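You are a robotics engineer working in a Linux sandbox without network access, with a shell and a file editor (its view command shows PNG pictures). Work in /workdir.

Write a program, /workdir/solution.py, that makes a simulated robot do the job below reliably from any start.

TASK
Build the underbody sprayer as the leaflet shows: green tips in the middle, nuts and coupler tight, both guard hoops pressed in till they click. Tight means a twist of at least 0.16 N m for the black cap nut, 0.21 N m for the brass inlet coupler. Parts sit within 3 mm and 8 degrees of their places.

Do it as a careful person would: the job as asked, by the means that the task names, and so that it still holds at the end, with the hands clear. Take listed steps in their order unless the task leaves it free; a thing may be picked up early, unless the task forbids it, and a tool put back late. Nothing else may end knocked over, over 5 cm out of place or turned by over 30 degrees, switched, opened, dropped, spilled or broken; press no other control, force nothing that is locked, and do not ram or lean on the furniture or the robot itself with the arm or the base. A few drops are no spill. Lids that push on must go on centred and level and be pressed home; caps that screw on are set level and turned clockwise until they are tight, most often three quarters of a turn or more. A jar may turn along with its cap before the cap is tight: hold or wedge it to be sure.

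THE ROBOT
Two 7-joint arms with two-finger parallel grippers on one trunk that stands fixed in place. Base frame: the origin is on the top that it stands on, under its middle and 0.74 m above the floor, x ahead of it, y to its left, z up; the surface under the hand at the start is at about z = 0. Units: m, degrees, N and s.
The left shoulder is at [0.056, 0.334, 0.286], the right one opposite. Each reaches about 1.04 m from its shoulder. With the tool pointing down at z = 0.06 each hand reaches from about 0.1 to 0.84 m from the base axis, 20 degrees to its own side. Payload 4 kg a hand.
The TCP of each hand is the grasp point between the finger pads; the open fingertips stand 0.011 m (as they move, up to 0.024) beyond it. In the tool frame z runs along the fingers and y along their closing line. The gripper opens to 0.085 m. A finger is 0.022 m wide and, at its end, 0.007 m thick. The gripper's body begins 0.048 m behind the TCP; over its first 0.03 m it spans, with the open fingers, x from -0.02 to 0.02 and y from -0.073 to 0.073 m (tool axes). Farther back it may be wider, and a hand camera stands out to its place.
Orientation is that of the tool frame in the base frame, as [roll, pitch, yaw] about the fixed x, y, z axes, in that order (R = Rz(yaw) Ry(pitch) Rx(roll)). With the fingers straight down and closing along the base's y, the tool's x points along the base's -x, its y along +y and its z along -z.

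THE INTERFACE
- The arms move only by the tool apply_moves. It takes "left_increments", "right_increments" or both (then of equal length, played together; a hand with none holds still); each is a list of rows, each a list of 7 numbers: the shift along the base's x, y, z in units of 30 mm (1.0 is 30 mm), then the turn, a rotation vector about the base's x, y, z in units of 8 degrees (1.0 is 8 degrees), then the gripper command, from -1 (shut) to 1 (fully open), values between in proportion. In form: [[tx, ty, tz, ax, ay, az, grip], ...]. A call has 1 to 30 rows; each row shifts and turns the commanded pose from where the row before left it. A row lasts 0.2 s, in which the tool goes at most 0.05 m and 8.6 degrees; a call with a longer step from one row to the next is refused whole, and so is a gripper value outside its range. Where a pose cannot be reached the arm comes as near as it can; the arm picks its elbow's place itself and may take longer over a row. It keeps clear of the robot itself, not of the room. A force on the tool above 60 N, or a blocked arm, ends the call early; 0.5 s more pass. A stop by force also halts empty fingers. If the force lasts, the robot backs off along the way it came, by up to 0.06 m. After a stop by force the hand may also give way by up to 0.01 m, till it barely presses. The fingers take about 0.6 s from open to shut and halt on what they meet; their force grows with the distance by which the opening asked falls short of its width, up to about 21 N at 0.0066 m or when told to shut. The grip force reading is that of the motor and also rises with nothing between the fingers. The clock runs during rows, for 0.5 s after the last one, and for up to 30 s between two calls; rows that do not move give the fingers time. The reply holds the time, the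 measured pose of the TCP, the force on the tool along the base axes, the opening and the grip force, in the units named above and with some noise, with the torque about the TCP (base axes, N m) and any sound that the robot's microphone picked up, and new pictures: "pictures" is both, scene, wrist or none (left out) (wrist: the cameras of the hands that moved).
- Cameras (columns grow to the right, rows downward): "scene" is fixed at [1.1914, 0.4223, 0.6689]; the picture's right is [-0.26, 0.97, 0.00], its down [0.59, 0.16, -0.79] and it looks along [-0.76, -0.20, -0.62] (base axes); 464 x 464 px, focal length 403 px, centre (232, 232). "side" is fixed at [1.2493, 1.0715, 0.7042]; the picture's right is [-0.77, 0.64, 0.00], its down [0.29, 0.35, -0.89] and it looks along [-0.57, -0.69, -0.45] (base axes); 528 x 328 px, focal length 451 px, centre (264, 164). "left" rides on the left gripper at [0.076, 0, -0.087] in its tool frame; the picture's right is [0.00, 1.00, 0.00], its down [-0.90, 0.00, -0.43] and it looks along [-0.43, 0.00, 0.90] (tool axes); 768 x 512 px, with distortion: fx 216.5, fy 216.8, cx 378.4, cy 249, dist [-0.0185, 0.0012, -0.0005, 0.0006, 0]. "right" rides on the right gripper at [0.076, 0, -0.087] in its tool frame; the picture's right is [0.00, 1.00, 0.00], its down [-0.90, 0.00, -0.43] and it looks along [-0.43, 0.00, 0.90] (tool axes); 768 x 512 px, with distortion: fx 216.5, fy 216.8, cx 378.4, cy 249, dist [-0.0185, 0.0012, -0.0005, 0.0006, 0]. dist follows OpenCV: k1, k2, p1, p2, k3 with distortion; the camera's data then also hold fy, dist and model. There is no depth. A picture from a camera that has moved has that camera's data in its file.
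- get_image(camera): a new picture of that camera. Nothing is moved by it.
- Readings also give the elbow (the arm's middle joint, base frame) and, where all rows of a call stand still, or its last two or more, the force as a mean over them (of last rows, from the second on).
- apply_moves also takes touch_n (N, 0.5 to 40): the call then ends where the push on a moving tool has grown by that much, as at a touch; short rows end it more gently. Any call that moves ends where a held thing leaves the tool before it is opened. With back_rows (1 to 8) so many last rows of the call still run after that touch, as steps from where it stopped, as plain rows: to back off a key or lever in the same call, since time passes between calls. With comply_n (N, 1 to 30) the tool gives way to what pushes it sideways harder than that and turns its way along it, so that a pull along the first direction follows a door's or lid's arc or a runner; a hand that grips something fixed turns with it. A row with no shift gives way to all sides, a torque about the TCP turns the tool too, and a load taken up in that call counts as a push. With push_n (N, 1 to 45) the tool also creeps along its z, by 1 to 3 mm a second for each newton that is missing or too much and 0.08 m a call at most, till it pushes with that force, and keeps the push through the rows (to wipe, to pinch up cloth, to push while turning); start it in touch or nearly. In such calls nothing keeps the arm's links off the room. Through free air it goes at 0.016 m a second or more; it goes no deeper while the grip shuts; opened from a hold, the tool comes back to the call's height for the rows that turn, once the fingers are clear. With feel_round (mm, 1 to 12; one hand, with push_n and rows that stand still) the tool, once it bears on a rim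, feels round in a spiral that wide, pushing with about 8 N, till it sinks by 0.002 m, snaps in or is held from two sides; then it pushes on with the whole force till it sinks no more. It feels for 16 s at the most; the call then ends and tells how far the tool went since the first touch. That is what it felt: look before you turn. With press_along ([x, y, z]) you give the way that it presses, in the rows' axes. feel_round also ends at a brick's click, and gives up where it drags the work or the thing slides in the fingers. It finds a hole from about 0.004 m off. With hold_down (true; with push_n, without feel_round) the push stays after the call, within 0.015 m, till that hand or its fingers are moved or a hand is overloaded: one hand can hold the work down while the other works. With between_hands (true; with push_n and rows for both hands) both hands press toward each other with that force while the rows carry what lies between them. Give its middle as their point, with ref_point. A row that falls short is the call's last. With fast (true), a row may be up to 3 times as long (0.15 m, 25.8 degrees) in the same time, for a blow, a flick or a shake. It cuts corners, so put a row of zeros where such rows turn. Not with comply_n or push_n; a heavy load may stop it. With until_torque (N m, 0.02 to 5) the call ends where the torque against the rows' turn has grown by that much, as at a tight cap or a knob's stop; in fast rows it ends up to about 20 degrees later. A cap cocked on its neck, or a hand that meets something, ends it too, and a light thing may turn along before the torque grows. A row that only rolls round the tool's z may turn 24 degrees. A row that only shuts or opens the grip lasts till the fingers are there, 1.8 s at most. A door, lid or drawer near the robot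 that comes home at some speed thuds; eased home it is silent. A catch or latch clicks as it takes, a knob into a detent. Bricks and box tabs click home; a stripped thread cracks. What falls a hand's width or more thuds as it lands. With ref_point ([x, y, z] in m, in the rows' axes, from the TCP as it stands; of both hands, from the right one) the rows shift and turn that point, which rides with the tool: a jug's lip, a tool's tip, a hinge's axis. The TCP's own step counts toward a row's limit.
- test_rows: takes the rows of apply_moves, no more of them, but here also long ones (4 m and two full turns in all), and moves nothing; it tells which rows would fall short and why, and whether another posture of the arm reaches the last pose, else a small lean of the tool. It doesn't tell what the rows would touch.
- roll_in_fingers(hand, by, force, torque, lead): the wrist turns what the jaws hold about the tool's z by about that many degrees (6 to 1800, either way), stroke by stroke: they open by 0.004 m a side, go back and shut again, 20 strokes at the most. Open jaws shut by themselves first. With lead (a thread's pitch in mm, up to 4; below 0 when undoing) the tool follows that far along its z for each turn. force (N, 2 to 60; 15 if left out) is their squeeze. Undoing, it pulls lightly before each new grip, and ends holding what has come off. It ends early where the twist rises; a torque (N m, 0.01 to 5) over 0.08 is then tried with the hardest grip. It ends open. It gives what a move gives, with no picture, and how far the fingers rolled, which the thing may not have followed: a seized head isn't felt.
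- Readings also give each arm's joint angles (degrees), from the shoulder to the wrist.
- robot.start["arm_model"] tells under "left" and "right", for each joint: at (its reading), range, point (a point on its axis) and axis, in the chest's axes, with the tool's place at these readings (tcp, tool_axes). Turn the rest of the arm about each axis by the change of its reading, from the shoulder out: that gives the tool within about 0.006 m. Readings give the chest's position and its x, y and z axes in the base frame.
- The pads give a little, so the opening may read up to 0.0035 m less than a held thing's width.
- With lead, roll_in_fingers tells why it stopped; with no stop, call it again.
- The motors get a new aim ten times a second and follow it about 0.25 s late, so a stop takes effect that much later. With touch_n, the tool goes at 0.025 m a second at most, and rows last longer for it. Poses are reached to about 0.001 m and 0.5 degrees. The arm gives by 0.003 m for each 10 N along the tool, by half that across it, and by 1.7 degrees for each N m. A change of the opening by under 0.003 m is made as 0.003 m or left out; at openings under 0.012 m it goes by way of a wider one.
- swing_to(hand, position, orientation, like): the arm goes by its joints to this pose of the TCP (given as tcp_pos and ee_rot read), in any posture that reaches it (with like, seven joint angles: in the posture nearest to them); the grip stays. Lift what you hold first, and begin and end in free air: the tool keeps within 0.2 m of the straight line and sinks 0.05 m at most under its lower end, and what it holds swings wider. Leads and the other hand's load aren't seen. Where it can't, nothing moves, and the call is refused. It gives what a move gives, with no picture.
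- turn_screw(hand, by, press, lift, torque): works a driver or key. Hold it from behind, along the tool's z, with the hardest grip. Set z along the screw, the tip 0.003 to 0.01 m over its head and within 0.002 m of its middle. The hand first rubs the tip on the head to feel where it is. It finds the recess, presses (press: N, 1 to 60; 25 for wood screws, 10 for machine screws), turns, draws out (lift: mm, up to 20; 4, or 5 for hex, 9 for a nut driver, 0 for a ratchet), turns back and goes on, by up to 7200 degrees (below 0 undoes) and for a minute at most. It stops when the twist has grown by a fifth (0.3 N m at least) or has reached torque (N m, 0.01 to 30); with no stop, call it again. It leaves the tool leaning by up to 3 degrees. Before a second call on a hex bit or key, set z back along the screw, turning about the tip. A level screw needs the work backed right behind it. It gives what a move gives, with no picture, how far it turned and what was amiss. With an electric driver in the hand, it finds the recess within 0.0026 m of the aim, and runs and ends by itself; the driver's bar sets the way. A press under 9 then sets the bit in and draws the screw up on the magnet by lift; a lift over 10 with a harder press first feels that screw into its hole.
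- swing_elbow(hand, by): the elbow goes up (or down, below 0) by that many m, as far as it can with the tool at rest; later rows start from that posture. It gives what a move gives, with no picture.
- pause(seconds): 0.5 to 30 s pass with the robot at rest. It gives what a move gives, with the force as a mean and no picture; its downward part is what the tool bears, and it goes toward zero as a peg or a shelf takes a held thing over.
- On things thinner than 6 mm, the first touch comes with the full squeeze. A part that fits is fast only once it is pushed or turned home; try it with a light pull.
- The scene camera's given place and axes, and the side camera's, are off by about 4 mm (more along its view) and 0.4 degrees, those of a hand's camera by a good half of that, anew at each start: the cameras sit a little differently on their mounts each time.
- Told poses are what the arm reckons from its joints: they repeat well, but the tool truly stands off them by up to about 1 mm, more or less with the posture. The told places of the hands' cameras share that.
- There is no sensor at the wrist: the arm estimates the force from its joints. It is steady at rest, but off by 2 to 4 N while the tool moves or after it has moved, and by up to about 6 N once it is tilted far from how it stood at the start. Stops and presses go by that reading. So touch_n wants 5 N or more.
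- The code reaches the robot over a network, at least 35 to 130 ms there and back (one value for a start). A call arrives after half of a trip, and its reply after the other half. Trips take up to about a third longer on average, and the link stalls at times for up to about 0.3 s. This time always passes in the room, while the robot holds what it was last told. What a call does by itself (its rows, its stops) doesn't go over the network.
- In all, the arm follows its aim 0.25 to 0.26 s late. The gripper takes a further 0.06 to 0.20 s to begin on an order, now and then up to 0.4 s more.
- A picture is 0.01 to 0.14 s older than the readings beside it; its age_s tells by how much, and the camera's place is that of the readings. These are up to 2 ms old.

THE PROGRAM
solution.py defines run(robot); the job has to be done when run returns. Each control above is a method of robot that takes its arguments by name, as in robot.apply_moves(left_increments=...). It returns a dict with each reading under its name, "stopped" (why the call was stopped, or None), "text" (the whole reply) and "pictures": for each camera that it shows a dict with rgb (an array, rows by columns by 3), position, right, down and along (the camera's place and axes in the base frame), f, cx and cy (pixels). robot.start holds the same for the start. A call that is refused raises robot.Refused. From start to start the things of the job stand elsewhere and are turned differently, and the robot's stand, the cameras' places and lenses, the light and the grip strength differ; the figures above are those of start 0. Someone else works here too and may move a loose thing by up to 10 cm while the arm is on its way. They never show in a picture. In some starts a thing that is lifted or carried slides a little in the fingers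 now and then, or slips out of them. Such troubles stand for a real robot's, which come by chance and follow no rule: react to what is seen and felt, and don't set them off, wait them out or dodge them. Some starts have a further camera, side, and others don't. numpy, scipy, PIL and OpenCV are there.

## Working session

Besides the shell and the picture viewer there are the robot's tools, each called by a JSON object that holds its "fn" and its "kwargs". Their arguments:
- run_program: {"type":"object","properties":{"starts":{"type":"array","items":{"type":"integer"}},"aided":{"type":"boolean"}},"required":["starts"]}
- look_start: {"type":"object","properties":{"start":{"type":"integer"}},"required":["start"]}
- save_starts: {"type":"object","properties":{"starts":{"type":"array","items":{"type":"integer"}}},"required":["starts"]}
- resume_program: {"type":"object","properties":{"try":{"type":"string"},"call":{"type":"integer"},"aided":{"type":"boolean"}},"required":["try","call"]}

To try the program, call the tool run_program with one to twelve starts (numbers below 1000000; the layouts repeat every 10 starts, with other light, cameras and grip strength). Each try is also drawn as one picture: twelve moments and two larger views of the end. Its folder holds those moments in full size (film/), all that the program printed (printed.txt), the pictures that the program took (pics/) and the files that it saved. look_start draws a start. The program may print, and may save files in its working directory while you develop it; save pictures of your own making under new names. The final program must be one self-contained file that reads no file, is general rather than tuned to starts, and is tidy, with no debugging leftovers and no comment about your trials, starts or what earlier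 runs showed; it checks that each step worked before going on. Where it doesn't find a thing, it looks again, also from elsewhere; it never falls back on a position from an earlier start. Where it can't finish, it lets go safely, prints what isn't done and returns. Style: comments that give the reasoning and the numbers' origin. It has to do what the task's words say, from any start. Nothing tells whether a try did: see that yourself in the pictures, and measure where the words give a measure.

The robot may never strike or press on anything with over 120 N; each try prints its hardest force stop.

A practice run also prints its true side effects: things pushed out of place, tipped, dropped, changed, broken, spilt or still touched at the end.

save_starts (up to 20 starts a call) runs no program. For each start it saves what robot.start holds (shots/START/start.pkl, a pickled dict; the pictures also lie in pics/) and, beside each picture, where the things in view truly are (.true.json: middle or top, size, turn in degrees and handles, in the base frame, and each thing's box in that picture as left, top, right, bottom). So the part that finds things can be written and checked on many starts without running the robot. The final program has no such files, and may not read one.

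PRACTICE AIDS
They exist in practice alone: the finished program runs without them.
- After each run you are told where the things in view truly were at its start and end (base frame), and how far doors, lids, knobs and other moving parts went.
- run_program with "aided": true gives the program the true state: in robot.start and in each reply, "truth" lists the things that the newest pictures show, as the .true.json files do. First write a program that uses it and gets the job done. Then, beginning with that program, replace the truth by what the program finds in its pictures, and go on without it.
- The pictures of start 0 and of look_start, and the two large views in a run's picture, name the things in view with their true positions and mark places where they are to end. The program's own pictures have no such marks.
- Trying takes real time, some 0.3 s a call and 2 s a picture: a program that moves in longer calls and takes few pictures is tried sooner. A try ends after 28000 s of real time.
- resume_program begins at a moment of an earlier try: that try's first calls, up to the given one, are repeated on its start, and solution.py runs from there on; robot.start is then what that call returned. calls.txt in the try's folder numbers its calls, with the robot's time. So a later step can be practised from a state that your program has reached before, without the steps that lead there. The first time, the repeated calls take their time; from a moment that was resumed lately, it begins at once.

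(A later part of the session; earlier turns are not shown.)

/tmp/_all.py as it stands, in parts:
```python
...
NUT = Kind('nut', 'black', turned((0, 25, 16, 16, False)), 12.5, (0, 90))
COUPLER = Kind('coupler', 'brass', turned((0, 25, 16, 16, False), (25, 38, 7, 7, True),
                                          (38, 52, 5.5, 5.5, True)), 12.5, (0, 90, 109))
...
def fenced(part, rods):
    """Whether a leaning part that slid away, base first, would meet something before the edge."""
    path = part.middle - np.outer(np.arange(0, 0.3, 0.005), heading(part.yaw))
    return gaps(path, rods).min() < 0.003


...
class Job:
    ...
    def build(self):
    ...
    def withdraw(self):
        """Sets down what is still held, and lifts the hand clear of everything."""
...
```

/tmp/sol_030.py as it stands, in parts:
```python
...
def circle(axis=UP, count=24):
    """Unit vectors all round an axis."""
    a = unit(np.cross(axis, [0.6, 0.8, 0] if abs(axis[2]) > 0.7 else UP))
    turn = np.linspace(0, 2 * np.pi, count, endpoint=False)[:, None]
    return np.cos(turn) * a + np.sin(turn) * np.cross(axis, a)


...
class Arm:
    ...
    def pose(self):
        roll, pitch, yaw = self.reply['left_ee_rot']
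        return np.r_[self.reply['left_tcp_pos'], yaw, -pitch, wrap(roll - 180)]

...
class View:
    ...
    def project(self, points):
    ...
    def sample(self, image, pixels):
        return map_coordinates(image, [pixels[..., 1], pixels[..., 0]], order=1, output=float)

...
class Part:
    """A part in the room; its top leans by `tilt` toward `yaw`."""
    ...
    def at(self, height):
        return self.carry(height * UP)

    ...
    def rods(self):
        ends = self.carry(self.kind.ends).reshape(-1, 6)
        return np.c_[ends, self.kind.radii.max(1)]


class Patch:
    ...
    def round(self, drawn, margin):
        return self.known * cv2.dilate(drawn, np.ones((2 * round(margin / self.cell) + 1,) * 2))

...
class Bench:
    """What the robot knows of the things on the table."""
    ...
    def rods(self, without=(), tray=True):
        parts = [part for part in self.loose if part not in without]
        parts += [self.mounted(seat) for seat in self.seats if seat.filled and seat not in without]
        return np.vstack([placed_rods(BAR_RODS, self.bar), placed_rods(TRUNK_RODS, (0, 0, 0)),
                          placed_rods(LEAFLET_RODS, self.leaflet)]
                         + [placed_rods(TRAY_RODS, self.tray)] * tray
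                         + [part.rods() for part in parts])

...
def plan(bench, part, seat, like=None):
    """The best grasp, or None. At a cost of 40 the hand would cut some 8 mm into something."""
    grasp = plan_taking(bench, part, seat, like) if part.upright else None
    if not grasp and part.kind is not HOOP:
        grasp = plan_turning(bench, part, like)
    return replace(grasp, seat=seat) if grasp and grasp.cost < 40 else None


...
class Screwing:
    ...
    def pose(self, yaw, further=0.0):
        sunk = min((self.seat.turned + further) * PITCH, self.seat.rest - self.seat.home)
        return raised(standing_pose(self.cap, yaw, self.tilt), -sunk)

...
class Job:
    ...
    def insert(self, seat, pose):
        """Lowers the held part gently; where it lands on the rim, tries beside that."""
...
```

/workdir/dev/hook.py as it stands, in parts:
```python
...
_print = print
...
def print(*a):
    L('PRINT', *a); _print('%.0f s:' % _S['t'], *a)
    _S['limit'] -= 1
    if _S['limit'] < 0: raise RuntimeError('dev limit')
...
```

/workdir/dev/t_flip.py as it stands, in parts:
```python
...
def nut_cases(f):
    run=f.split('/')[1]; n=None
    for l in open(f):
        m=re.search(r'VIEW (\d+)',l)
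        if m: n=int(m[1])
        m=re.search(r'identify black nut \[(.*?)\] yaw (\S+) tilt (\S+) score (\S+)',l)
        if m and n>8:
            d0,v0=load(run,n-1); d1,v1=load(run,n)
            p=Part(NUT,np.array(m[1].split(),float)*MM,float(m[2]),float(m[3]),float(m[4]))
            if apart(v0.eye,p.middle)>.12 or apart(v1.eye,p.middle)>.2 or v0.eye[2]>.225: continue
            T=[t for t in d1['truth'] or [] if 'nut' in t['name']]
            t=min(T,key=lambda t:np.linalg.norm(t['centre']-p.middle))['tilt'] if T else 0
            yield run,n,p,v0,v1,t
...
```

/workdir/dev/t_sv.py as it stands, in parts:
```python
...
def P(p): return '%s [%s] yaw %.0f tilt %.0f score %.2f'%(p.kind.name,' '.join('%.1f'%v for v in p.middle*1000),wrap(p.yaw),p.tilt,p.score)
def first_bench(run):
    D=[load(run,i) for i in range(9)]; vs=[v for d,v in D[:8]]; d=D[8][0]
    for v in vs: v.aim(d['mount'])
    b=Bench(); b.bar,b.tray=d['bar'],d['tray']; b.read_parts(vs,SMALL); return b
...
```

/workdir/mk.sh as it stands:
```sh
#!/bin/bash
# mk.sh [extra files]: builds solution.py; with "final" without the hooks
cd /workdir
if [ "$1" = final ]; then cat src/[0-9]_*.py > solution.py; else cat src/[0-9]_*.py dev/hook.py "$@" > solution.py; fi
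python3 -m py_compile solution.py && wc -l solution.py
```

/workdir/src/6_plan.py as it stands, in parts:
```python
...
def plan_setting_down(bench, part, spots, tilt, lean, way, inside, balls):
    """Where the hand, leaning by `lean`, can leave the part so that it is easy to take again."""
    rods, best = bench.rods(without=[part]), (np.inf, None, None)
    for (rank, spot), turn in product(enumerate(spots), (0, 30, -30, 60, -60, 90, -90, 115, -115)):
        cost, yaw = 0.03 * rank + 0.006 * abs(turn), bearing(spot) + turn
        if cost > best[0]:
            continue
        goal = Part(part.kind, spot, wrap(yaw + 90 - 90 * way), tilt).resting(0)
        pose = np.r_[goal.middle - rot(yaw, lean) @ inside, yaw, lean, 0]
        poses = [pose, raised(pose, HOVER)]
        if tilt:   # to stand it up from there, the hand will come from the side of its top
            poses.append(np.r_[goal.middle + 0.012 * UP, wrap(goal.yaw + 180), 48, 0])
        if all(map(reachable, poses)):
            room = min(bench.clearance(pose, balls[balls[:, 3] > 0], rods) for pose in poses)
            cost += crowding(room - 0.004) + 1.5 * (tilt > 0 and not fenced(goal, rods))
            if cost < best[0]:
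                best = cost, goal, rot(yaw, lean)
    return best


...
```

```bash
cd /workdir && python3 - <<'E'
import sys; sys.path.insert(0,'dev'); from sub import sub
sub('4','''    inner, outer = (sum(np.median(view.sample(view.light, view.project(nut.at(0.025) + r * circle())))
                        for view in views) for r in (0.0105, 0.0143))
    return replace(nut, tilt=180) if inner < 0.8 * outer else nut
''','''    rings = nut.at(0.025) + np.multiply.outer([0.0105, 0.0143], circle())
    inner, outer = sum(np.median(view.sample(view.light, view.project(rings)), 1) for view in views)
    return replace(nut, tilt=180) if inner < 0.72 * outer else nut
''')
sub('4','''    Standing, its top is as bright 10.5 mm from the middle as at the edge; its bore is far darker.
    Lying, it is taken to point the way it was laid.
''','''    Standing, its top is as bright 10.5 mm from the middle as near the edge, but its open end
    under half as bright. Lying, it is taken to point the way that it was laid.
''')
sub('5','''        room[(room < 0) & (rods[:, 6] < 0.002)] *= 4   # a cut through the tray's thin rim is no graze
''','''        room[(room < 0) & (rods[:, 6] < 0.002)] *= 4   # the tray's rim is too thin to cut deeply
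''')
E
cat > /tmp/g.py <<'E'
exec(open('dev/t_sv.py').read().split("if __name__")[0])
import types
O=types.ModuleType('O'); sys.modules['O']=O; exec(open('/tmp/sol_030.py').read(),O.__dict__)
K={k.name:k for k in O.SMALL}
def G(g): return 'None' if not g else '%s c%.1f %s'%(np.r_[g.pose[:3]*1000,g.pose[3:]].round(),g.cost,g.goal and P(g.goal)[-48:-11])
for run in sys.argv[1:]:
    b=first_bench(run); o=O.Bench(); o.bar,o.tray,o.leaflet,o.top,o.room=b.bar,b.tray,b.leaflet,b.top,b.room
    o.loose=[O.Part(K[p.kind.name],p.middle,p.yaw,p.tilt,p.score) for p in b.loose]; same=0
    for fam in 'strainer','tip',('nut','coupler'):
        for p,q in zip(b.loose,o.loose):
            if p.kind.family not in fam: continue
            i=next(i for i,s in enumerate(b.seats) if s.kind is p.kind)
            g,h=G(plan(b,p,b.seats[i])),G(O.plan(o,q,o.seats[i]))
            if g!=h: print(run,P(p),'\n    new',g,'\n    old',h,flush=True)
            else: same+=1
        for B in b,o:
            B.loose=[p for p in B.loose if p.kind.family not in fam]
            for s in B.seats:
                if s.kind.family in fam: s.filled=s.done=True
    print(run,'same',same,flush=True)
E
(timeout 500 python3 /tmp/g.py 028_start7{1,3,5,9} 028_start80 > /tmp/a.txt) & timeout 500 python3 /tmp/g.py 028_start7{2,4,6,8} 028_start87 > /tmp/b.txt; wait; cat /tmp/a.txt /tmp/b.txt
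grep -n '^ *\(449.1\|447.6\)' runs/032_start110/log.txt | head -3 | cut -c1-60; awk '$1>709 && $1<716' runs/032_start113/log.txt | cut -c1-100
```

```text
028_start71 same 14
028_start73 same 14
028_start75 same 14
028_start79 same 14
028_start80 same 14
028_start72 same 14
028_start74 brass coupler [653.6 -72.9 15.9] yaw -22 tilt 90 score 0.81 
    new [652. -72.  32. -22.   6.   0.] c8.7 er [376.0 80.0 15.9] yaw -129 tilt 90 
    old [652. -72.  32. -22.   6.   0.] c8.8 er [448.0 80.0 15.9] yaw -148 tilt 90
028_start74 same 13
028_start76 green tip [738.7 241.6 12.3] yaw -66 tilt 105 score 0.84 
    new [737. 237.  34. -65. -18.   8.] c7.8 tip [520.0 248.0 10.3] yaw 79 tilt 42 
    old [738. 242.  36. -66.  -0.   0.] c6.6 p [544.0 248.0 10.3] yaw -100 tilt 42
028_start76 same 13
028_start78 same 14
028_start87 same 14
384: 447.6   #239 apply 5  p [273.6 294.8 147.3 -9.9 -6.6 0.
385: 449.1   #240 apply 4  p [185.8 309.8 179.6 -10.0 -6.8 -
386: 449.1 VIEW 52
 710.0   #380 apply 3  p [592.3 206.6 123.8 26.4 0.2 -0.1] F [1.3, 0.2, 1.9] Mz 0.01 w 0.0 J [21, 42
 710.0 DROPPED black nut 592.3 206.6 123.8 26.4 0.2 -0.1
 710.0 PRINT Trying again: a move ended early (dropped by the harness).
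 711.5   #381 apply 1  p [592.3 206.6 123.7 26.4 0.2 -0.1] F [1.3, 0.0, 1.9] Mz 0.01 w 8.1 J [21, 42
 713.4   #382 apply 7  p [592.2 206.8 195.0 26.4 0.3 -0.1] F [-0.4, -0.2, 0.0] Mz -0.21 w 8.1 J [21,
```

```bash
cd /workdir && python3 - <<'E'
import sys,re; sys.path.insert(0,'dev'); from sub import sub
sub('6','1.5 * (tilt > 0 and not fenced(goal, rods))','1.5 * (0 < tilt < 90 and not fenced(goal, rods))')
S={}
for st,t in (113,713.4),(119,665.7),(110,449.1):
    l=[l for l in open(f'runs/032_start{st}/log.txt') if 'SURVEY' in l and float(l.split()[0])<t][-1]
    S[st]=[[float(x) for x in m.split()] for m in re.findall(r'\[(.*?)\]',l)]
    print(st,S[st],[l.split(None,1)[1].strip() for l in open(f'runs/032_start{st}/log.txt') if 'DONE' in l and float(l.split()[0])<=t])
open('dev/x_res.py','w').write('''
_ST = %r
class _Enough(Exception): pass
def _run(robot):
    t = robot.start['time_s']; st = 110 if t < 500 else 119 if t < 690 else 113
    job = Job(robot); b = job.bench; job.arm.opening = job.arm.width
    b.bar, b.tray, b.leaflet, job.mount = map(np.array, _ST[st]); b.top = 0; job.surveys = 3
    done = {113: b.steps[0] + b.steps[1], 110: b.steps[0][:4], 119: [s for s in b.steps[0] if s.spot not in ((46, -12), (132, -12))]}[st]
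    for s in done: s.filled = s.done = True
    b.steps = b.steps[:3 if st == 113 else 1]
    if st == 113:
        rp = b.read_parts
        def read_parts(*a):
            rp(*a); b.loose = [p for p in b.loose if p.kind is not NUT or p.middle[0] < .62]
            for p in b.loose:
                if p.kind is COUPLER: b.steps[2] = [s for s in b.steps[2] if s.kind is NUT and s.spot == (-132, -12)]
        b.read_parts = read_parts
    job.build(); job.withdraw(); _print([s.done for s in b.steps[-1]])
''' % S)
E
./mk.sh dev/x_res.py; awk 'length>100' src/*.py
```

```text
113 [[0.4049, 0.2249, -165.1124], [0.7228, 0.1625, 2.5586], [0.322, -0.064, 174.0], [1.27, 0.5678, 1.359, -1.7215, -2.0355, -0.6499]] ['DONE blue strainer (-132, -12) turned 0', 'DONE red strainer (0, 46) turned 0', 'DONE blue strainer (-46, -12) turned 0', 'DONE blue strainer (46, -12) turned 0', 'DONE blue strainer (132, -12) turned 0', 'DONE yellow tip (-132, -12) turned 0', 'DONE green tip (-46, -12) turned 0', 'DONE green tip (46, -12) turned 0', 'DONE yellow tip (132, -12) turned 0']
119 [[0.4092, 0.1143, -173.2822], [0.7225, 0.1674, 0.0124], [0.424, -0.079, 164.0], [2.1146, 0.584, -3.4383, 0.5445, 1.2779, -0.3172]] ['DONE blue strainer (-132, -12) turned 0', 'DONE blue strainer (-46, -12) turned 0', 'DONE red strainer (0, 46) turned 0']
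110 [[0.3992, 0.2625, 170.8345], [0.7189, 0.1702, 0.0594], [0.361, -0.067, -180.0], [0.7134, -0.7488, 0.8214, -0.729, 1.0091, -1.7199]] ['DONE blue strainer (-132, -12) turned 0', 'DONE blue strainer (-46, -12) turned 0', 'DONE blue strainer (46, -12) turned 0', 'DONE blue strainer (132, -12) turned 0']
1832 solution.py
```

{"fn": "resume_program", "kwargs": {"try": "032_start113", "call": 382}}

```text
start 113: the program ran to its end; ended at 952 s after 132 calls; force stops 0; side effects: none; picture: runs/033_start113/film.png
truly, at the start (base frame, m): spray bar middle [0.41, 0.117, 0.039], turned -177.0 degrees; blue strainer middle [0.752, 0.263, 0.02], turned 4.0 degrees; yellow spray tip middle [0.714, 0.279, 0.015], turned -168.0 degrees; blue strainer middle [0.778, 0.216, 0.02], turned -88.0 degrees; green spray tip middle [0.722, 0.214, 0.016], turned -88.0 degrees; blue strainer middle [0.78, 0.164, 0.02], turned -88.0 degrees; green spray tip middle [0.756, 0.053, 0.015], turned 22.0 degrees; blue strainer middle [0.781, 0.112, 0.02], turned -88.0 degrees; yellow spray tip middle [0.724, 0.162, 0.016], turned -88.0 degrees; red strainer middle [0.778, 0.326, 0.016], turned 24.0 degrees; black cap nut middle [0.664, 0.265, 0.017], turned -88.0 degrees; black cap nut middle [0.666, 0.213, 0.017], turned -88.0 degrees; black cap nut middle [0.668, 0.161, 0.017], turned -88.0 degrees; black cap nut middle [0.669, 0.109, 0.017], turned -88.0 degrees; brass inlet coupler middle [0.684, 0.005, 0.017], turned -97.0 degrees; orange guard hoop middle [0.143, 0.173, 0.053], turned -167.0 degrees
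truly, at the end (base frame, m): spray bar middle [0.406, 0.228, 0.039], turned -165.0 degrees; blue strainer middle [0.53, 0.275, 0.071], turned 4.0 degrees; yellow spray tip middle [0.277, 0.204, 0.091], turned 112.0 degrees; blue strainer middle [0.276, 0.204, 0.071], turned -42.0 degrees; green spray tip middle [0.36, 0.228, 0.091], turned -97.0 degrees; blue strainer middle [0.448, 0.251, 0.071], turned -86.0 degrees; green spray tip middle [0.448, 0.251, 0.091], turned 81.0 degrees; blue strainer middle [0.359, 0.228, 0.071], turned -111.0 degrees; yellow spray tip middle [0.53, 0.275, 0.091], turned -86.0 degrees; red strainer middle [0.418, 0.183, 0.071], turned 3.0 degrees; black cap nut middle [0.646, 0.327, 0.013], turned 2.0 degrees; black cap nut middle [0.53, 0.274, 0.081], turned -153.0 degrees; black cap nut middle [0.691, 0.112, 0.017], turned -80.0 degrees; black cap nut middle [0.686, 0.072, 0.017], turned -123.0 degrees; brass inlet coupler middle [0.558, 0.117, 0.016], turned 85.0 degrees; orange guard hoop middle [0.143, 0.173, 0.053], turned -167.0 degrees
776 s: Trying again: the black nut is not where it was.
[True]
wall 593 s, sim 952 s, 24 pictures
```

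```bash
cd /workdir; ls; cat mk.sh; wc -l src/*; cat dev/x_res.py
```

```text
__pycache__
dev
mk.sh
pics
runs
shots
solution.py
src
start0
truth_list.py
v
#!/bin/bash
# mk.sh [extra files]: builds solution.py; with "final" without the hooks
cd /workdir
if [ "$1" = final ]; then cat src/[0-9]_*.py > solution.py; else cat src/[0-9]_*.py dev/hook.py "$@" > solution.py; fi
python3 -m py_compile solution.py && wc -l solution.py
   66 src/0_head.py
  169 src/1_arm.py
  127 src/2_view.py
  158 src/3_fixtures.py
  261 src/4_parts.py
  231 src/5_bench.py
  225 src/6_plan.py
   73 src/7_caps.py
  424 src/8_job.py
 1734 total

_ST = {113: [[0.4049, 0.2249, -165.1124], [0.7228, 0.1625, 2.5586], [0.322, -0.064, 174.0], [1.27, 0.5678, 1.359, -1.7215, -2.0355, -0.6499]], 119: [[0.4092, 0.1143, -173.2822], [0.7225, 0.1674, 0.0124], [0.424, -0.079, 164.0], [2.1146, 0.584, -3.4383, 0.5445, 1.2779, -0.3172]], 110: [[0.3992, 0.2625, 170.8345], [0.7189, 0.1702, 0.0594], [0.361, -0.067, -180.0], [0.7134, -0.7488, 0.8214, -0.729, 1.0091, -1.7199]]}
class _Enough(Exception): pass
def _run(robot):
    t = robot.start['time_s']; st = 110 if t < 500 else 119 if t < 690 else 113
    job = Job(robot); b = job.bench; job.arm.opening = job.arm.width
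    b.bar, b.tray, b.leaflet, job.mount = map(np.array, _ST[st]); b.top = 0; job.surveys = 3
    done = {113: b.steps[0] + b.steps[1], 110: b.steps[0][:4], 119: [s for s in b.steps[0] if s.spot not in ((46, -12), (132, -12))]}[st]
    for s in done: s.filled = s.done = True
    b.steps = b.steps[:3 if st == 113 else 1]
    if st == 113:
        rp = b.read_parts
        def read_parts(*a):
            rp(*a); b.loose = [p for p in b.loose if p.kind is not NUT or p.middle[0] < .62]
            for p in b.loose:
                if p.kind is COUPLER: b.steps[2] = [s for s in b.steps[2] if s.kind is NUT and s.spot == (-132, -12)]
        b.read_parts = read_parts
    job.build(); job.withdraw(); _print([s.done for s in b.steps[-1]])
```

```bash
cd /workdir; ./mk.sh final; awk 'length>100' solution.py; sed -n 1,560p solution.py
```

```text
1734 solution.py
"""Builds the underbody sprayer: strainers, tips, nuts and coupler, guard hoops.

The left arm does all of it and sees through its hand camera. Every part is looked at from
straight above just before it is taken, every seat just before and after it is filled.
Lengths are in metres and angles in degrees; tables of sizes are in millimetres.
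"""
from dataclasses import dataclass, replace
from functools import lru_cache
from itertools import product

import cv2
import numpy as np
from scipy.ndimage import center_of_mass, map_coordinates
from scipy.optimize import least_squares
from scipy.spatial.transform import Rotation

MM = 0.001
UP = np.array([0.0, 0.0, 1.0])


class Trouble(Exception):
    """A step did not work; the message says how."""


def wrap(angle):
    return (angle + 180) % 360 - 180


def heading(yaw):
    return np.array([np.cos(np.radians(yaw)), np.sin(np.radians(yaw)), 0.0])


def azimuth(vector):
    return np.degrees(np.arctan2(vector[1], vector[0]))


def unit(vector):
    return vector / np.linalg.norm(vector)


def apart(a, b):
    """Distance as seen from above."""
    return np.hypot(a[0] - b[0], a[1] - b[1])


def ramp(value, zero, one):
    return np.clip((value - zero) / (one - zero), 0, 1)


def placed(points, place):
    """Points of a thing that stands on the table at place = (x, y, yaw)."""
    ahead, left = heading(place[2]), heading(place[2] + 90)
    return np.asarray(points, float) @ np.array([ahead, left, UP]) + [place[0], place[1], 0]


def circle(axis=UP, count=24):
    """Unit vectors all round an axis."""
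    a = unit(np.cross(axis, [0.6, 0.8, 0] if abs(axis[2]) > 0.7 else UP))
    turn = np.linspace(0, 2 * np.pi, count, endpoint=False)[:, None]
    return np.cos(turn) * a + np.sin(turn) * np.cross(axis, a)


def rot(yaw, tilt=0.0, roll=0.0):
    """Tool axes. Yaw points to the camera's side; with tilt > 0 the fingers lean that way."""
    return Rotation.from_euler('xyz', [180 + roll, -tilt, yaw], degrees=True).as_matrix()



# ---------------------------------------------------------------- the arm
# A pose is (x, y, z, yaw, tilt, roll) of the TCP; see rot().

SHOULDER = np.array([0.062, 0.335, 0.286])     # this and the links' lengths: from the arm's model
UPPER_ARM, FOREARM, HAND = 0.421, 0.314, 0.3095
NEAREST, FARTHEST = 0.26, 0.715                # shoulder to wrist, short of the elbow's stops
CAMERA = np.array([0.076, 0.0, -0.087])
OPEN = 0.085


def make_pose(position, axes):
    roll, pitch, yaw = Rotation.from_matrix(axes).as_euler('xyz', degrees=True)
    return np.r_[position, yaw, -pitch, wrap(roll - 180)]


def raised(pose, by):
    return pose + np.r_[by * UP, 0, 0, 0]


def bearing(point):
    return azimuth(point[:3] - SHOULDER)


def wrist_and_elbow(pose):
    """The two joints' places, with the elbow as high as it goes."""
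    wrist = pose[:3] - HAND * rot(*pose[3:])[:, 2]
    span, way = np.linalg.norm(wrist - SHOULDER), unit(wrist - SHOULDER)
    along = (UPPER_ARM ** 2 - FOREARM ** 2 + span ** 2) / (2 * span)
    out = np.sqrt(max(UPPER_ARM ** 2 - along ** 2, 0))
    return wrist, SHOULDER + along * way + out * unit(UP - way * way[2])


def wrist_bend(pose):
    wrist, elbow = wrist_and_elbow(pose)
    return np.degrees(np.arccos(np.clip(unit(wrist - elbow) @ rot(*pose[3:])[:, 2], -1, 1)))


def reachable(pose):
    """Keeps some 10 degrees from the stops of the wrist's bend, and 50 from those of its roll."""
    wrist, _ = wrist_and_elbow(pose)
    return (NEAREST <= np.linalg.norm(wrist - SHOULDER) <= FARTHEST
            and apart(wrist, SHOULDER) > 0.11 and abs(pose[3] - bearing(wrist)) <= 122
            and abs(pose[3]) < 172 and 12 < wrist_bend(pose) < 108)


def within_reach(pose):
    """The pose, drawn in if it is too far and raised if it is too near the shoulder.

    The hand comes upright where its lean would bend the wrist to its stop.
    """
    upright = pose * [1, 1, 1, 1, 0, 0]
    pose = upright if wrist_bend(pose) > max(wrist_bend(upright), 112) else pose.copy()
    span = wrist_and_elbow(pose)[0] - SHOULDER
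    level = np.hypot(span[0], span[1])
    if np.linalg.norm(span) > FARTHEST + 0.01:
        pose[:2] -= span[:2] * (1 - np.sqrt((FARTHEST + 0.01) ** 2 - span[2] ** 2) / level)
    elif np.linalg.norm(span) < NEAREST:
        pose[2] += np.sqrt(NEAREST ** 2 - level ** 2) - span[2]
    return pose


def finger_reach(opening):
    """How far the fingertips stand beyond the TCP; they swing on links of 57 mm."""
    return 0.024 - 0.057 * (1 - np.sqrt(1 - ((opening / 2 - 0.005) / 0.057) ** 2))


@lru_cache
def hand_balls(opening, width):
    """The hand as balls (x, y, z, radius) in the tool's frame, while it shuts down to `width`."""
    half, tip = opening / 2 / MM, finger_reach(width) / MM
    balls = [(x, side * y, tip - back, 0) for side in (-1, 1) for back in (0, 6, 14, 24)
             for y in np.linspace(width / 2 / MM, half + 7 + back / 6, 4)
             for x in (-11, -5.5, 0, 5.5, 11)]
    balls += [(0, side * (half + y), z, radius) for side in (-1, 1)
              for y, z, radius in ((6, -10, 12), (12, -26, 15), (14, -44, 17), (10, -66, 22))]
    balls += [(0, y, -72, 26) for y in (-20, 0, 20)]
    balls += [(0, 0, z, 46) for z in range(-110, -320, -40)]
    balls += [(76, y, -97, 27) for y in (-8, 8)] + [(62, y, -165, 30) for y in (-25, 25)]
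    return np.array(balls) * MM


class Arm:
    """The left arm."""

    def __init__(self, robot):
        self.robot, self.reply, self.opening = robot, robot.start, OPEN
        self.aim = self.pose   # rows add to the commanded pose, so that is kept track of
        self.clicked = False

    @property
    def pose(self):
        roll, pitch, yaw = self.reply['left_ee_rot']
        return np.r_[self.reply['left_tcp_pos'], yaw, -pitch, wrap(roll - 180)]

    @property
    def width(self):
        return self.reply['left_grip_width']

    @property
    def twist(self):
        return self.reply['left_moment'][2]

    @property
    def wound_up(self):
        """Turns of the hand creep into shoulder and forearm, until one of them meets its stop."""
        joints = np.abs(self.reply['left_joint angles'])
        return joints[0] > 110 or joints[2] > 40 or joints[4] > 60

    def get_ready(self):
        """Lifts both hands over the leaflet, parks the right one and takes a roomy posture."""
        rows = {f'{hand}_increments': [[0, 0, (0.4 - self.reply[f'{hand}_tcp_pos'][2]) / 0.18,
                                        0, 0, 0, 1]] * 6 for hand in ('left', 'right')}
        self.robot.apply_moves(**rows)
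        self.robot.swing_to(hand='right', position=[0.32, -0.234, 0.396],
                            orientation=[180, 0, 155], like=[20, -5, 0, 95, 0, 90, 135])
        self.unwind()

    def unwind(self):
        """Elbow up, camera outward, and every joint far from its stops."""
        self.reply = self.robot.swing_to(hand='left', position=[0.35, 0.22, 0.33],
                                         orientation=[180, 0, 0], like=[20, 2, 0, 102, 0, 76, -20])
        self.aim = self.pose

    def follow(self, poses, **options):
        """Goes through the poses, one to a row; returns why that was stopped, or None."""
        rows = []
        for a, b in zip([self.aim, *poses], poses):
            turn = Rotation.from_matrix(rot(*b[3:]) @ rot(*a[3:]).T).as_rotvec(degrees=True)
            rows.append(np.r_[(b - a)[:3] / 0.03, turn / 8, 2 * self.opening / OPEN - 1].tolist())
        for first in range(0, len(rows), 30):
            self.reply = self.robot.apply_moves(left_increments=rows[first:first + 30], **options)
            self.clicked |= any(line.startswith('heard') and ('snap' in line or 'click' in line)
                                for line in self.reply['text'].splitlines())
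            if self.reply['stopped']:
                break
        self.aim = self.pose if self.reply['stopped'] or 'push_n' in options else poses[-1]
        return self.reply['stopped']

    def move(self, *goals, step=0.045, rest=0, **options):
        """Goes straight from pose to pose, with a still row at each corner."""
        poses = []
        for start, goal in zip((self.aim, *goals), goals):
            count = max(np.linalg.norm((goal - start)[:3]) / step,
                        np.linalg.norm((goal - start)[3:]) / 7.5)
            poses += [*np.linspace(start, goal, int(count) + 2)[1:], goal]
        return self.follow(poses[:-1] + [goals[-1]] * rest, **options)

    def go(self, *goals, **options):
        """A move through free air, which has to arrive."""
        stopped = self.move(*goals, **options)
        error = self.pose - goals[-1]
        if stopped or np.linalg.norm(error[:3]) > 0.008 or np.linalg.norm(error[3:]) > 4:
            self.aim = self.pose
            raise Trouble(f'a move ended early ({stopped or "out of reach"})')
        self.aim = self.aim + error / 3   # evens out what a stop left unknown, but not the scatter

    def grip(self, opening):
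        self.opening = opening
        return self.follow([self.aim])

    def take_hold(self, kind, width):
        self.grip(0)
        if not -0.0035 < self.width - width < 0.003:   # the pads give a little
            raise Trouble(f'the fingers missed the {kind.name}')

    def picture(self):
        return self.robot.get_image(camera='left')['pictures']['left']

# ---------------------------------------------------------------- pictures

WOOD = np.array([0.16, -0.28])   # log(red/green), log(blue/green) of the top under neutral light


class View:
    """One picture of the hand camera, with its geometry and its colour masks."""

    def __init__(self, picture, mount, pose, opening):
        self.picture, self.masks = picture, {}
        axes = np.array([picture['right'], picture['down'], picture['along']]).T
        self.told_axes = Rotation.from_matrix(axes).as_matrix()
        self.aim(mount)

        # The gripper hides the foot of the picture, all but the gap between its fingers.
        self.free = np.pad(np.ones(np.subtract(picture['rgb'].shape[:2], 6), np.uint8), 3)
        self.free[352:, 150:610] = 0
        half, tip = opening / 2, finger_reach(opening) + MM
        for side in -1, 1:
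            finger = [(x, side * (half + y), tip - back) for x, y, back
                      in product((-0.0115, 0.0115), (-0.0005, 0.009), (0, 0.04))]
            pixels = self.project(pose[:3] + np.array(finger) @ rot(*pose[3:]).T)
            links = np.array([(215, 335), (390, 440), (390, 512), (90, 512)]) * [side, 1] + [380, 0]
            self.hide(np.vstack([pixels, links]))

        # The wooden top fills much of every picture, so it sets white balance and exposure.
        rgb = cv2.GaussianBlur(picture['rgb'].astype(np.float32), (0, 0), 0.6)
        red, green, blue = cv2.split(rgb + 8)
        u, v = np.log(red / green), np.log(blue / green)
        wood = (abs(u - 0.25) < 0.19) & (abs(v + 0.45) < 0.27) & (green > 80) & (red < 255)
        if wood.sum() < 3000:
            wood = np.ones_like(wood)
        self.u = u - np.median(u[wood]) + WOOD[0]
        self.v = v - np.median(v[wood]) + WOOD[1]
        self.light = (red + green + blue) / (3 * np.median(green[wood]))
        self.glare = picture['rgb'][..., 0] > 236

    def hide(self, pixels):
        corners = np.clip(pixels, -1e4, 1e4).round().astype(np.int32)
        cv2.fillConvexPoly(self.free, cv2.convexHull(corners), 0)

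    def aim(self, mount, shift=np.zeros(3)):
        """Corrects the told place by the mount's error (mm and mrad, in the camera's axes)."""
        self.axes = self.told_axes @ Rotation.from_rotvec(mount[3:] / 1000).as_matrix()
        self.eye = self.picture['position'] + self.told_axes @ mount[:3] * MM + shift

    def project(self, points):
        lens = self.picture
        k1, k2, p1, p2, k3 = lens['dist']
        local = (points - self.eye) @ self.axes
        depth = np.maximum(local[..., 2], 0.001)
        x, y = local[..., 0] / depth, local[..., 1] / depth
        r2 = np.minimum(x * x + y * y, 6)
        bend = 1 + r2 * (k1 + r2 * (k2 + r2 * k3))
        column = x * bend + 2 * p1 * x * y + p2 * (r2 + 2 * x * x)
        row = y * bend + 2 * p2 * x * y + p1 * (r2 + 2 * y * y)
        return np.stack([lens['f'] * column + lens['cx'], lens['fy'] * row + lens['cy']], -1)

    def sample(self, image, pixels):
        return map_coordinates(image, [pixels[..., 1], pixels[..., 0]], order=1, output=float)

    def sees(self, points):
        return self.sample(self.free, self.project(points)) > 0.99

    def shows(self, point):
        return self.sees(point + 0.015 * circle(count=6)).all()

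    def mask(self, colour):
        """How far each pixel has the colour, 0 to 1; each ramp lies between it and the wood."""
        if colour not in self.masks:
            u, v, light = self.u, self.v, self.light
            grey = lambda: ramp(np.hypot(u, v), 0.24, 0.12)
            rules = {
                'blue': lambda: ramp(v, 0.08, 0.36),
                'red': lambda: ramp(u + 0.8 * v, 0.15, 0.55),
                'green': lambda: ramp(np.minimum(-u, -2 * v), 0.08, 0.45),
                'yellow': lambda: ramp(-v - 1.2 * u, 0.18, 0.45) * ramp(u, -0.25, -0.1),
                'brass': lambda: ramp(-v - 1.2 * u, 0.14, 0.3) * ramp(u, -0.25, -0.1),
                'orange': self.orangeness,
                'black': self.blackness,
                'grey': lambda: grey() * ramp(light, 0.4, 0.6),
                'wood': lambda: (ramp(np.hypot(u - WOOD[0], (v - WOOD[1]) * 0.7), 0.13, 0.09)
                                 * ramp(light, 0.4, 0.55)),
                'light': lambda: light,
            }
            self.masks[colour] = rules[colour]().astype(np.float32)
        return self.masks[colour]

    def orangeness(self):
        """In bright light a hoop's top washes out, so warm glare beside orange counts too."""
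        orange = ramp(self.u, 0.22, 0.42) * ramp(-self.v, 0.2, 0.35) * ramp(self.light, 0.35, 0.5)
        pale = np.maximum(ramp(self.u, 0.19, 0.26) * ramp(self.light, 0.9, 1.05),
                          ramp(self.u, 0.08, 0.16) * self.glare)
        return np.maximum(orange, pale * (cv2.dilate(orange, np.ones((17, 17))) > 0.25))

    def blackness(self):
        """A nut's top shines half as bright as the tray round it, but unlike wood has no hue."""
        around = cv2.morphologyEx(self.light, cv2.MORPH_CLOSE, np.ones((101, 101), np.uint8))
        light = self.light / np.clip(around, 0.75, 1.3)
        return np.maximum(ramp(light, 0.75, 0.6) * ramp(np.hypot(self.u, self.v), 0.24, 0.14),
                          ramp(light, 0.45, 0.3))


# Maps of the table have square cells and cover what the arm can reach.
CELL = 0.003
MAP_X, MAP_Y = np.arange(-0.2, 1.0, CELL), np.arange(-0.4, 0.6, CELL)
MAP = np.stack(np.meshgrid(MAP_X, MAP_Y, indexing='ij'), -1)


def read_map(level, points):
    cells = [(points[..., 0] - MAP_X[0]) / CELL, (points[..., 1] - MAP_Y[0]) / CELL]
    return map_coordinates(level, np.reshape(cells, (2, -1)), order=1,
                           output=float).reshape(points.shape[:-1])


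def level_map(views, colour, height):
    """The views' masks laid on one level: only things at that height coincide in all of them."""
    points = np.dstack([MAP, np.full(MAP.shape[:2], height)])
    total, weights = 0, 1e-6
    for view in views:
        pixels = view.project(points).astype(np.float32)
        weight = (cv2.remap(view.free, pixels, None, cv2.INTER_NEAREST)
                  / ((points - view.eye) ** 2).sum(-1) ** 2)   # near views count more
        total = total + weight * cv2.remap(view.mask(colour), pixels, None, cv2.INTER_LINEAR)
        weights = weights + weight
    return (total / weights).astype(np.float32)


# ---------------------------------------------------------------- bar, tray, leaflet and table

# Each has its own frame on the table; the sizes are measured in the hand camera's pictures.
PORTS = [(-132, -12), (-46, -12), (46, -12), (132, -12), (0, 46)]   # the last is the inlet
PORT_TOP, SOCKET_TOP, FOOT_X, SOCKET_Y = 78, 44, 178, 45
BORE, BORE_FROM_ABOVE = 7.95, 8.45   # where a port's rim turns bright, seen from aside and above
SOCKETS = [(x, y) for x in (-FOOT_X, FOOT_X) for y in (-SOCKET_Y, SOCKET_Y)]
TRAY_HALF, TRAY_FLOOR, RIM_TOP = (90, 135), 4, 12   # inside the rim
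STRAINER_RINGS = [(58, y) for y in (-104, -52, 0, 52, 104)]
TIP_RINGS = [(2, y) for y in (-52, 0, 52, 104)]


def ring_edge(x, y, z, radius):
    """An edge is a list of rows: point, normal toward its bright side, 1 if a wall is below."""
    normals = circle(count=20)
    return np.c_[(radius * normals + [x, y, z]) * MM, normals, np.zeros(20)]


def box_edge(half, z, wall):
    rows = []
    for axis, sign in (0, 1), (0, -1), (1, 1), (1, -1):
        normal, side = sign * np.eye(3)[axis], np.eye(3)[1 - axis]
        for along in np.linspace(-0.85, 0.85, int(half[1 - axis] / 6) + 4) * half[1 - axis]:
            rows.append([*(normal * half[axis] + side * along + z * UP) * MM, *normal, wall])
    return np.array(rows)


def round_box(half, count=5):
    steps = np.linspace(-0.8, 0.8, count)
    return ([(sign * half[0], t * half[1]) for sign in (-1, 1) for t in steps]
            + [(t * half[0], sign * half[1]) for sign in (-1, 1) for t in steps])


# Patterns list colour, height, weight and points; edges serve for the fine fit.
BAR_PATTERN = [
    ('black', 30, 1, [(x, y) for x in (-FOOT_X, FOOT_X) for y in (-58, -40, 12, 35, 58)]),
    ('grey', 50, 1, [(x, -12) for x in (-105, -75, -15, 15, 75, 105)] + [(0, 10), (0, 22)] * 2),
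    ('brass', 70, 0.3, PORTS),
    ('wood', 0, 1, [(x, y) for x in (-120, -70, 70, 120) for y in (-55, 35)] + [(0, -55)] * 3),
]
FOOT_EDGES = np.vstack([ring_edge(0, y, SOCKET_TOP - 0.7, 5.85) for y in (-SOCKET_Y, SOCKET_Y)]
                       + [box_edge((12.8, 65.7), 30, 1)])
FEET_EDGES = np.vstack([FOOT_EDGES + x * MM * np.eye(7)[0] for x in (-FOOT_X, FOOT_X)])
TRAY_PATTERN = [('wood', 0, 1, round_box((100, 145))), ('wood', 0, -1, round_box((88, 133))),
                ('grey', 4, 0.5, round_box((30, 110)))]
TRAY_EDGES = np.vstack([box_edge(TRAY_HALF, RIM_TOP, 0)]
                       + [ring_edge(x, y, 15.6, 7.75) for x, y in STRAINER_RINGS]
                       + [ring_edge(x, y, 11.3, 4.3) for x, y in TIP_RINGS])
# The leaflet's frame is at the middle of its front edge; it leans back by half of its height.
LEAFLET_HALF, LEAFLET_TOP = 213, 270
LEAFLET_PATTERN = [
    ('grey', 0, 1, [(x, 9) for x in range(-200, 201, 50)]),
    ('grey', 100, 0.5, [(x, 50) for x in range(-200, 201, 50)]),
    ('wood', 0, 1, [(x, -9) for x in range(-200, 201, 50)] + [(-224, 6), (224, 6)] * 2),
]


def matches(views, pattern, yaws):
    """Maps of how well a pattern agrees with the pictures at each cell, and at which yaw."""
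    border = 80
    maps = [np.pad(weight * level_map(views, colour, height * MM), border)
            for colour, height, weight, _ in pattern]
    maps = [cv2.GaussianBlur(level, (0, 0), 1) for level in maps]
    best, best_yaw = np.full(MAP.shape[:2], -np.inf), np.zeros(MAP.shape[:2])
    for yaw in yaws:
        total = np.zeros(MAP.shape[:2], np.float32)
        for level, (*_, points) in zip(maps, pattern):
            shifts = placed(np.pad(points, ((0, 0), (0, 1))) * MM, (0, 0, yaw))[:, :2]
            for i, j in np.round(shifts / CELL).astype(int) + border:
                total += level[i:i + len(MAP_X), j:j + len(MAP_Y)]
        best_yaw[total > best] = yaw
        best = np.maximum(best, total)
    return best / sum(max(weight, 0) * len(points) for _, _, weight, points in pattern), best_yaw


def search(views, pattern, allowed=True):
    """The place (x, y, yaw) where a pattern agrees best."""
    score, yaw = matches(views, pattern, range(-180, 180, 2))
    cell = np.unravel_index((score * allowed).argmax(), score.shape)
    return np.r_[MAP[cell], yaw[cell]]


def trace(view, edges, place, reach):
    """Looks for the steepest rise in brightness within `reach` pixels across each edge point."""
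    points, normals = placed(edges[:, :3], place), placed(edges[:, 3:6], (0, 0, place[2]))
    pixels = view.project(points)
    across = (view.project(points + np.cross(UP, normals) * 1e-4) - pixels)[:, ::-1] * [1, -1]
    across *= np.sign(((view.project(points + normals * 1e-4) - pixels) * across).sum(1))[:, None]
    across /= np.linalg.norm(across, axis=1)[:, None] + 1e-12
    rays = points - view.eye
    distance = np.linalg.norm(rays, axis=1)
    usable = (view.sees(points) & (distance < 0.42) & (rays[:, 2] < -0.55 * distance)
              & ((edges[:, 6] == 0) | ((rays * normals).sum(1) > 0.03 * distance)))
    steps = np.arange(-reach - 1, reach + 1.1, 0.25)
    line = view.sample(view.light, pixels[:, None] + steps[:, None] * across[:, None])
    rise = line[:, 4:] - line[:, :-4]
    near_peak = np.clip(rise.argmax(1), 2, rise.shape[1] - 3)[:, None] + np.arange(-2, 3)
    weight = np.maximum(np.take_along_axis(rise, near_peak, 1), 0) ** 2 + 1e-12
    offset = (weight * steps[2:-2][near_peak]).sum(1) / weight.sum(1)
    found = usable & (rise.max(1) > 0.045)
    return edges[found, :3], (pixels + offset[:, None] * across)[found], across[found], usable.sum()


def fit_edges(views, edges, place, mount=(), reaches=(6, 4, 2.5, 1.5)):
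    """Refines a place and, if a guess for it is given, the camera's mount as well.

    Returns the place, the mount and the share of the edges that lie where they should.
    """
    def aim(values):
        for view, shift in zip(views, values[9:].reshape(-1, 3)):
            view.aim(values[3:9], shift * MM)

    def misfit(values):
        aim(values)
        errors = []
        for view, (points, pixels, across, _) in zip(views, traces):
            seen = view.project(placed(points, values[:3] * scale))
            errors.append(((seen - pixels) * across).sum(1) / 0.5)
        # What is known beforehand holds the rest: the mount is off by about 2.5 mm and 4 mrad,
        # each told pose by 0.4 mm.
        return np.concatenate(errors + [(values - known) / spread])

    scale = np.array([MM, MM, 1])
    cameras = [2.5] * 3 + [4] * 3 + [0.4] * 3 * len(views) if len(mount) else []
    spread = np.array([30, 30, 10] + cameras)
    known = np.r_[place / scale, np.zeros(len(spread) - 3)]
    values = np.r_[known[:3], mount, known[9:]]
    for reach in reaches:
        aim(values)
        traces = [trace(view, edges, values[:3] * scale, reach) for view in views]
        values = least_squares(misfit, values, loss='soft_l1', max_nfev=12, x_scale='jac').x
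    close = (abs(misfit(values)[:-len(values)]) < 1.2).sum()
    return values[:3] * scale, values[3:9], close / max(sum(t[3] for t in traces), 1)


def best_fit(views, edges, place, turns=(0,), mounts=((),)):
    """An edge is only found from nearby, so several guesses round the place are refined."""
    return max((fit_edges(views, edges, place + [x * MM, y * MM, turn], mount)
                for x, y, turn, mount in product((0, -3, 3), (0, -3, 3), turns, mounts)),
               key=lambda fit: fit[2])


def find_top(views):
    """A map of the table's top, and one of how far the bare wood reaches round each cell."""
    wood = (level_map(views, 'wood', 0) > 0.4).astype(np.uint8)
    wood = cv2.morphologyEx(wood, cv2.MORPH_OPEN, np.ones((3, 3), np.uint8))
    _, labels, stats, _ = cv2.connectedComponentsWithStats(wood)
    wood &= stats[labels, cv2.CC_STAT_AREA] > 500
    top = np.zeros_like(wood)
    cv2.fillConvexPoly(top, cv2.convexHull(cv2.findNonZero(wood)), 1)
    return top, cv2.distanceTransform(wood, cv2.DIST_L2, 5) * CELL


def in_tray(points, tray, margin=0.0):
    local = (points[..., :2] - tray[:2]) @ np.array([heading(tray[2]), heading(tray[2] + 90)]).T[:2]
    return (abs(local) < np.array(TRAY_HALF) * MM + margin).all(-1)


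# ---------------------------------------------------------------- the loose parts

class Kind:
    """A sort of part. Its shape is a list of cone pieces: end, end, radius, radius, is it steel.

    The part's own z runs from its base to its top as it sits on the bar, and `middle` is the
    height of the middle of its coloured pieces. `rests` are the tilts at which it can lie still.
    """

    def __init__(self, family, colour, pieces, middle, rests):
        self.family, self.colour, self.rests, self.middle = family, colour, rests, middle * MM
        self.name = f'{colour} {family}'
        self.ends = np.array([[a, b] for a, b, *_ in pieces]) * MM
        self.radii = np.array([piece[2:4] for piece in pieces]) * MM
        self.steel = [piece[4] for piece in pieces]
        self.rims = np.array([np.vstack([end + radius * circle(unit(ends[1] - ends[0]))
                                         for end, radius in zip(ends, radii)])
                              for ends, radii in zip(self.ends, self.radii)])
        self.size = np.linalg.norm(self.rims - self.middle * UP, axis=-1).max()


def turned(*steps):
    return [(s0 * UP, s1 * UP, r0, r1, steel) for s0, s1, r0, r1, steel in steps]


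def hoop_pieces():
    """A rod of 10 mm, bent twice; the legs stand 90 mm apart along the hoop's y."""
    bend = [(0, 27 + 18 * np.cos(a), 75 + 18 * np.sin(a)) for a in np.radians([0, 30, 60, 90])]
    half = np.array([(0, 45, 0)] + bend)
    path = np.vstack([half, half[::-1] * [1, -1, 1]])
    return [(a, b, 5, 5, False) for a, b in zip(path, path[1:])]


STRAINER = turned((0, 24, 6.75, 6.75, True), (24, 31, 9.3, 9.3, False))
TIP = turned((0, 6, 3.25, 3.25, False), (6, 8.5, 9.3, 9.3, False),
             (8.5, 20, 6.25, 6.25, False), (20, 22, 6.25, 4.5, False), (22, 22.2, 2.6, 2.6, True))
RED, BLUE = (Kind('strainer', colour, STRAINER, 27.5, (0, 83, 180)) for colour in ('red', 'blue'))
GREEN, YELLOW = (Kind('tip', colour, TIP, 11, (0, 42, 105, 180)) for colour in ('green', 'yellow'))
```

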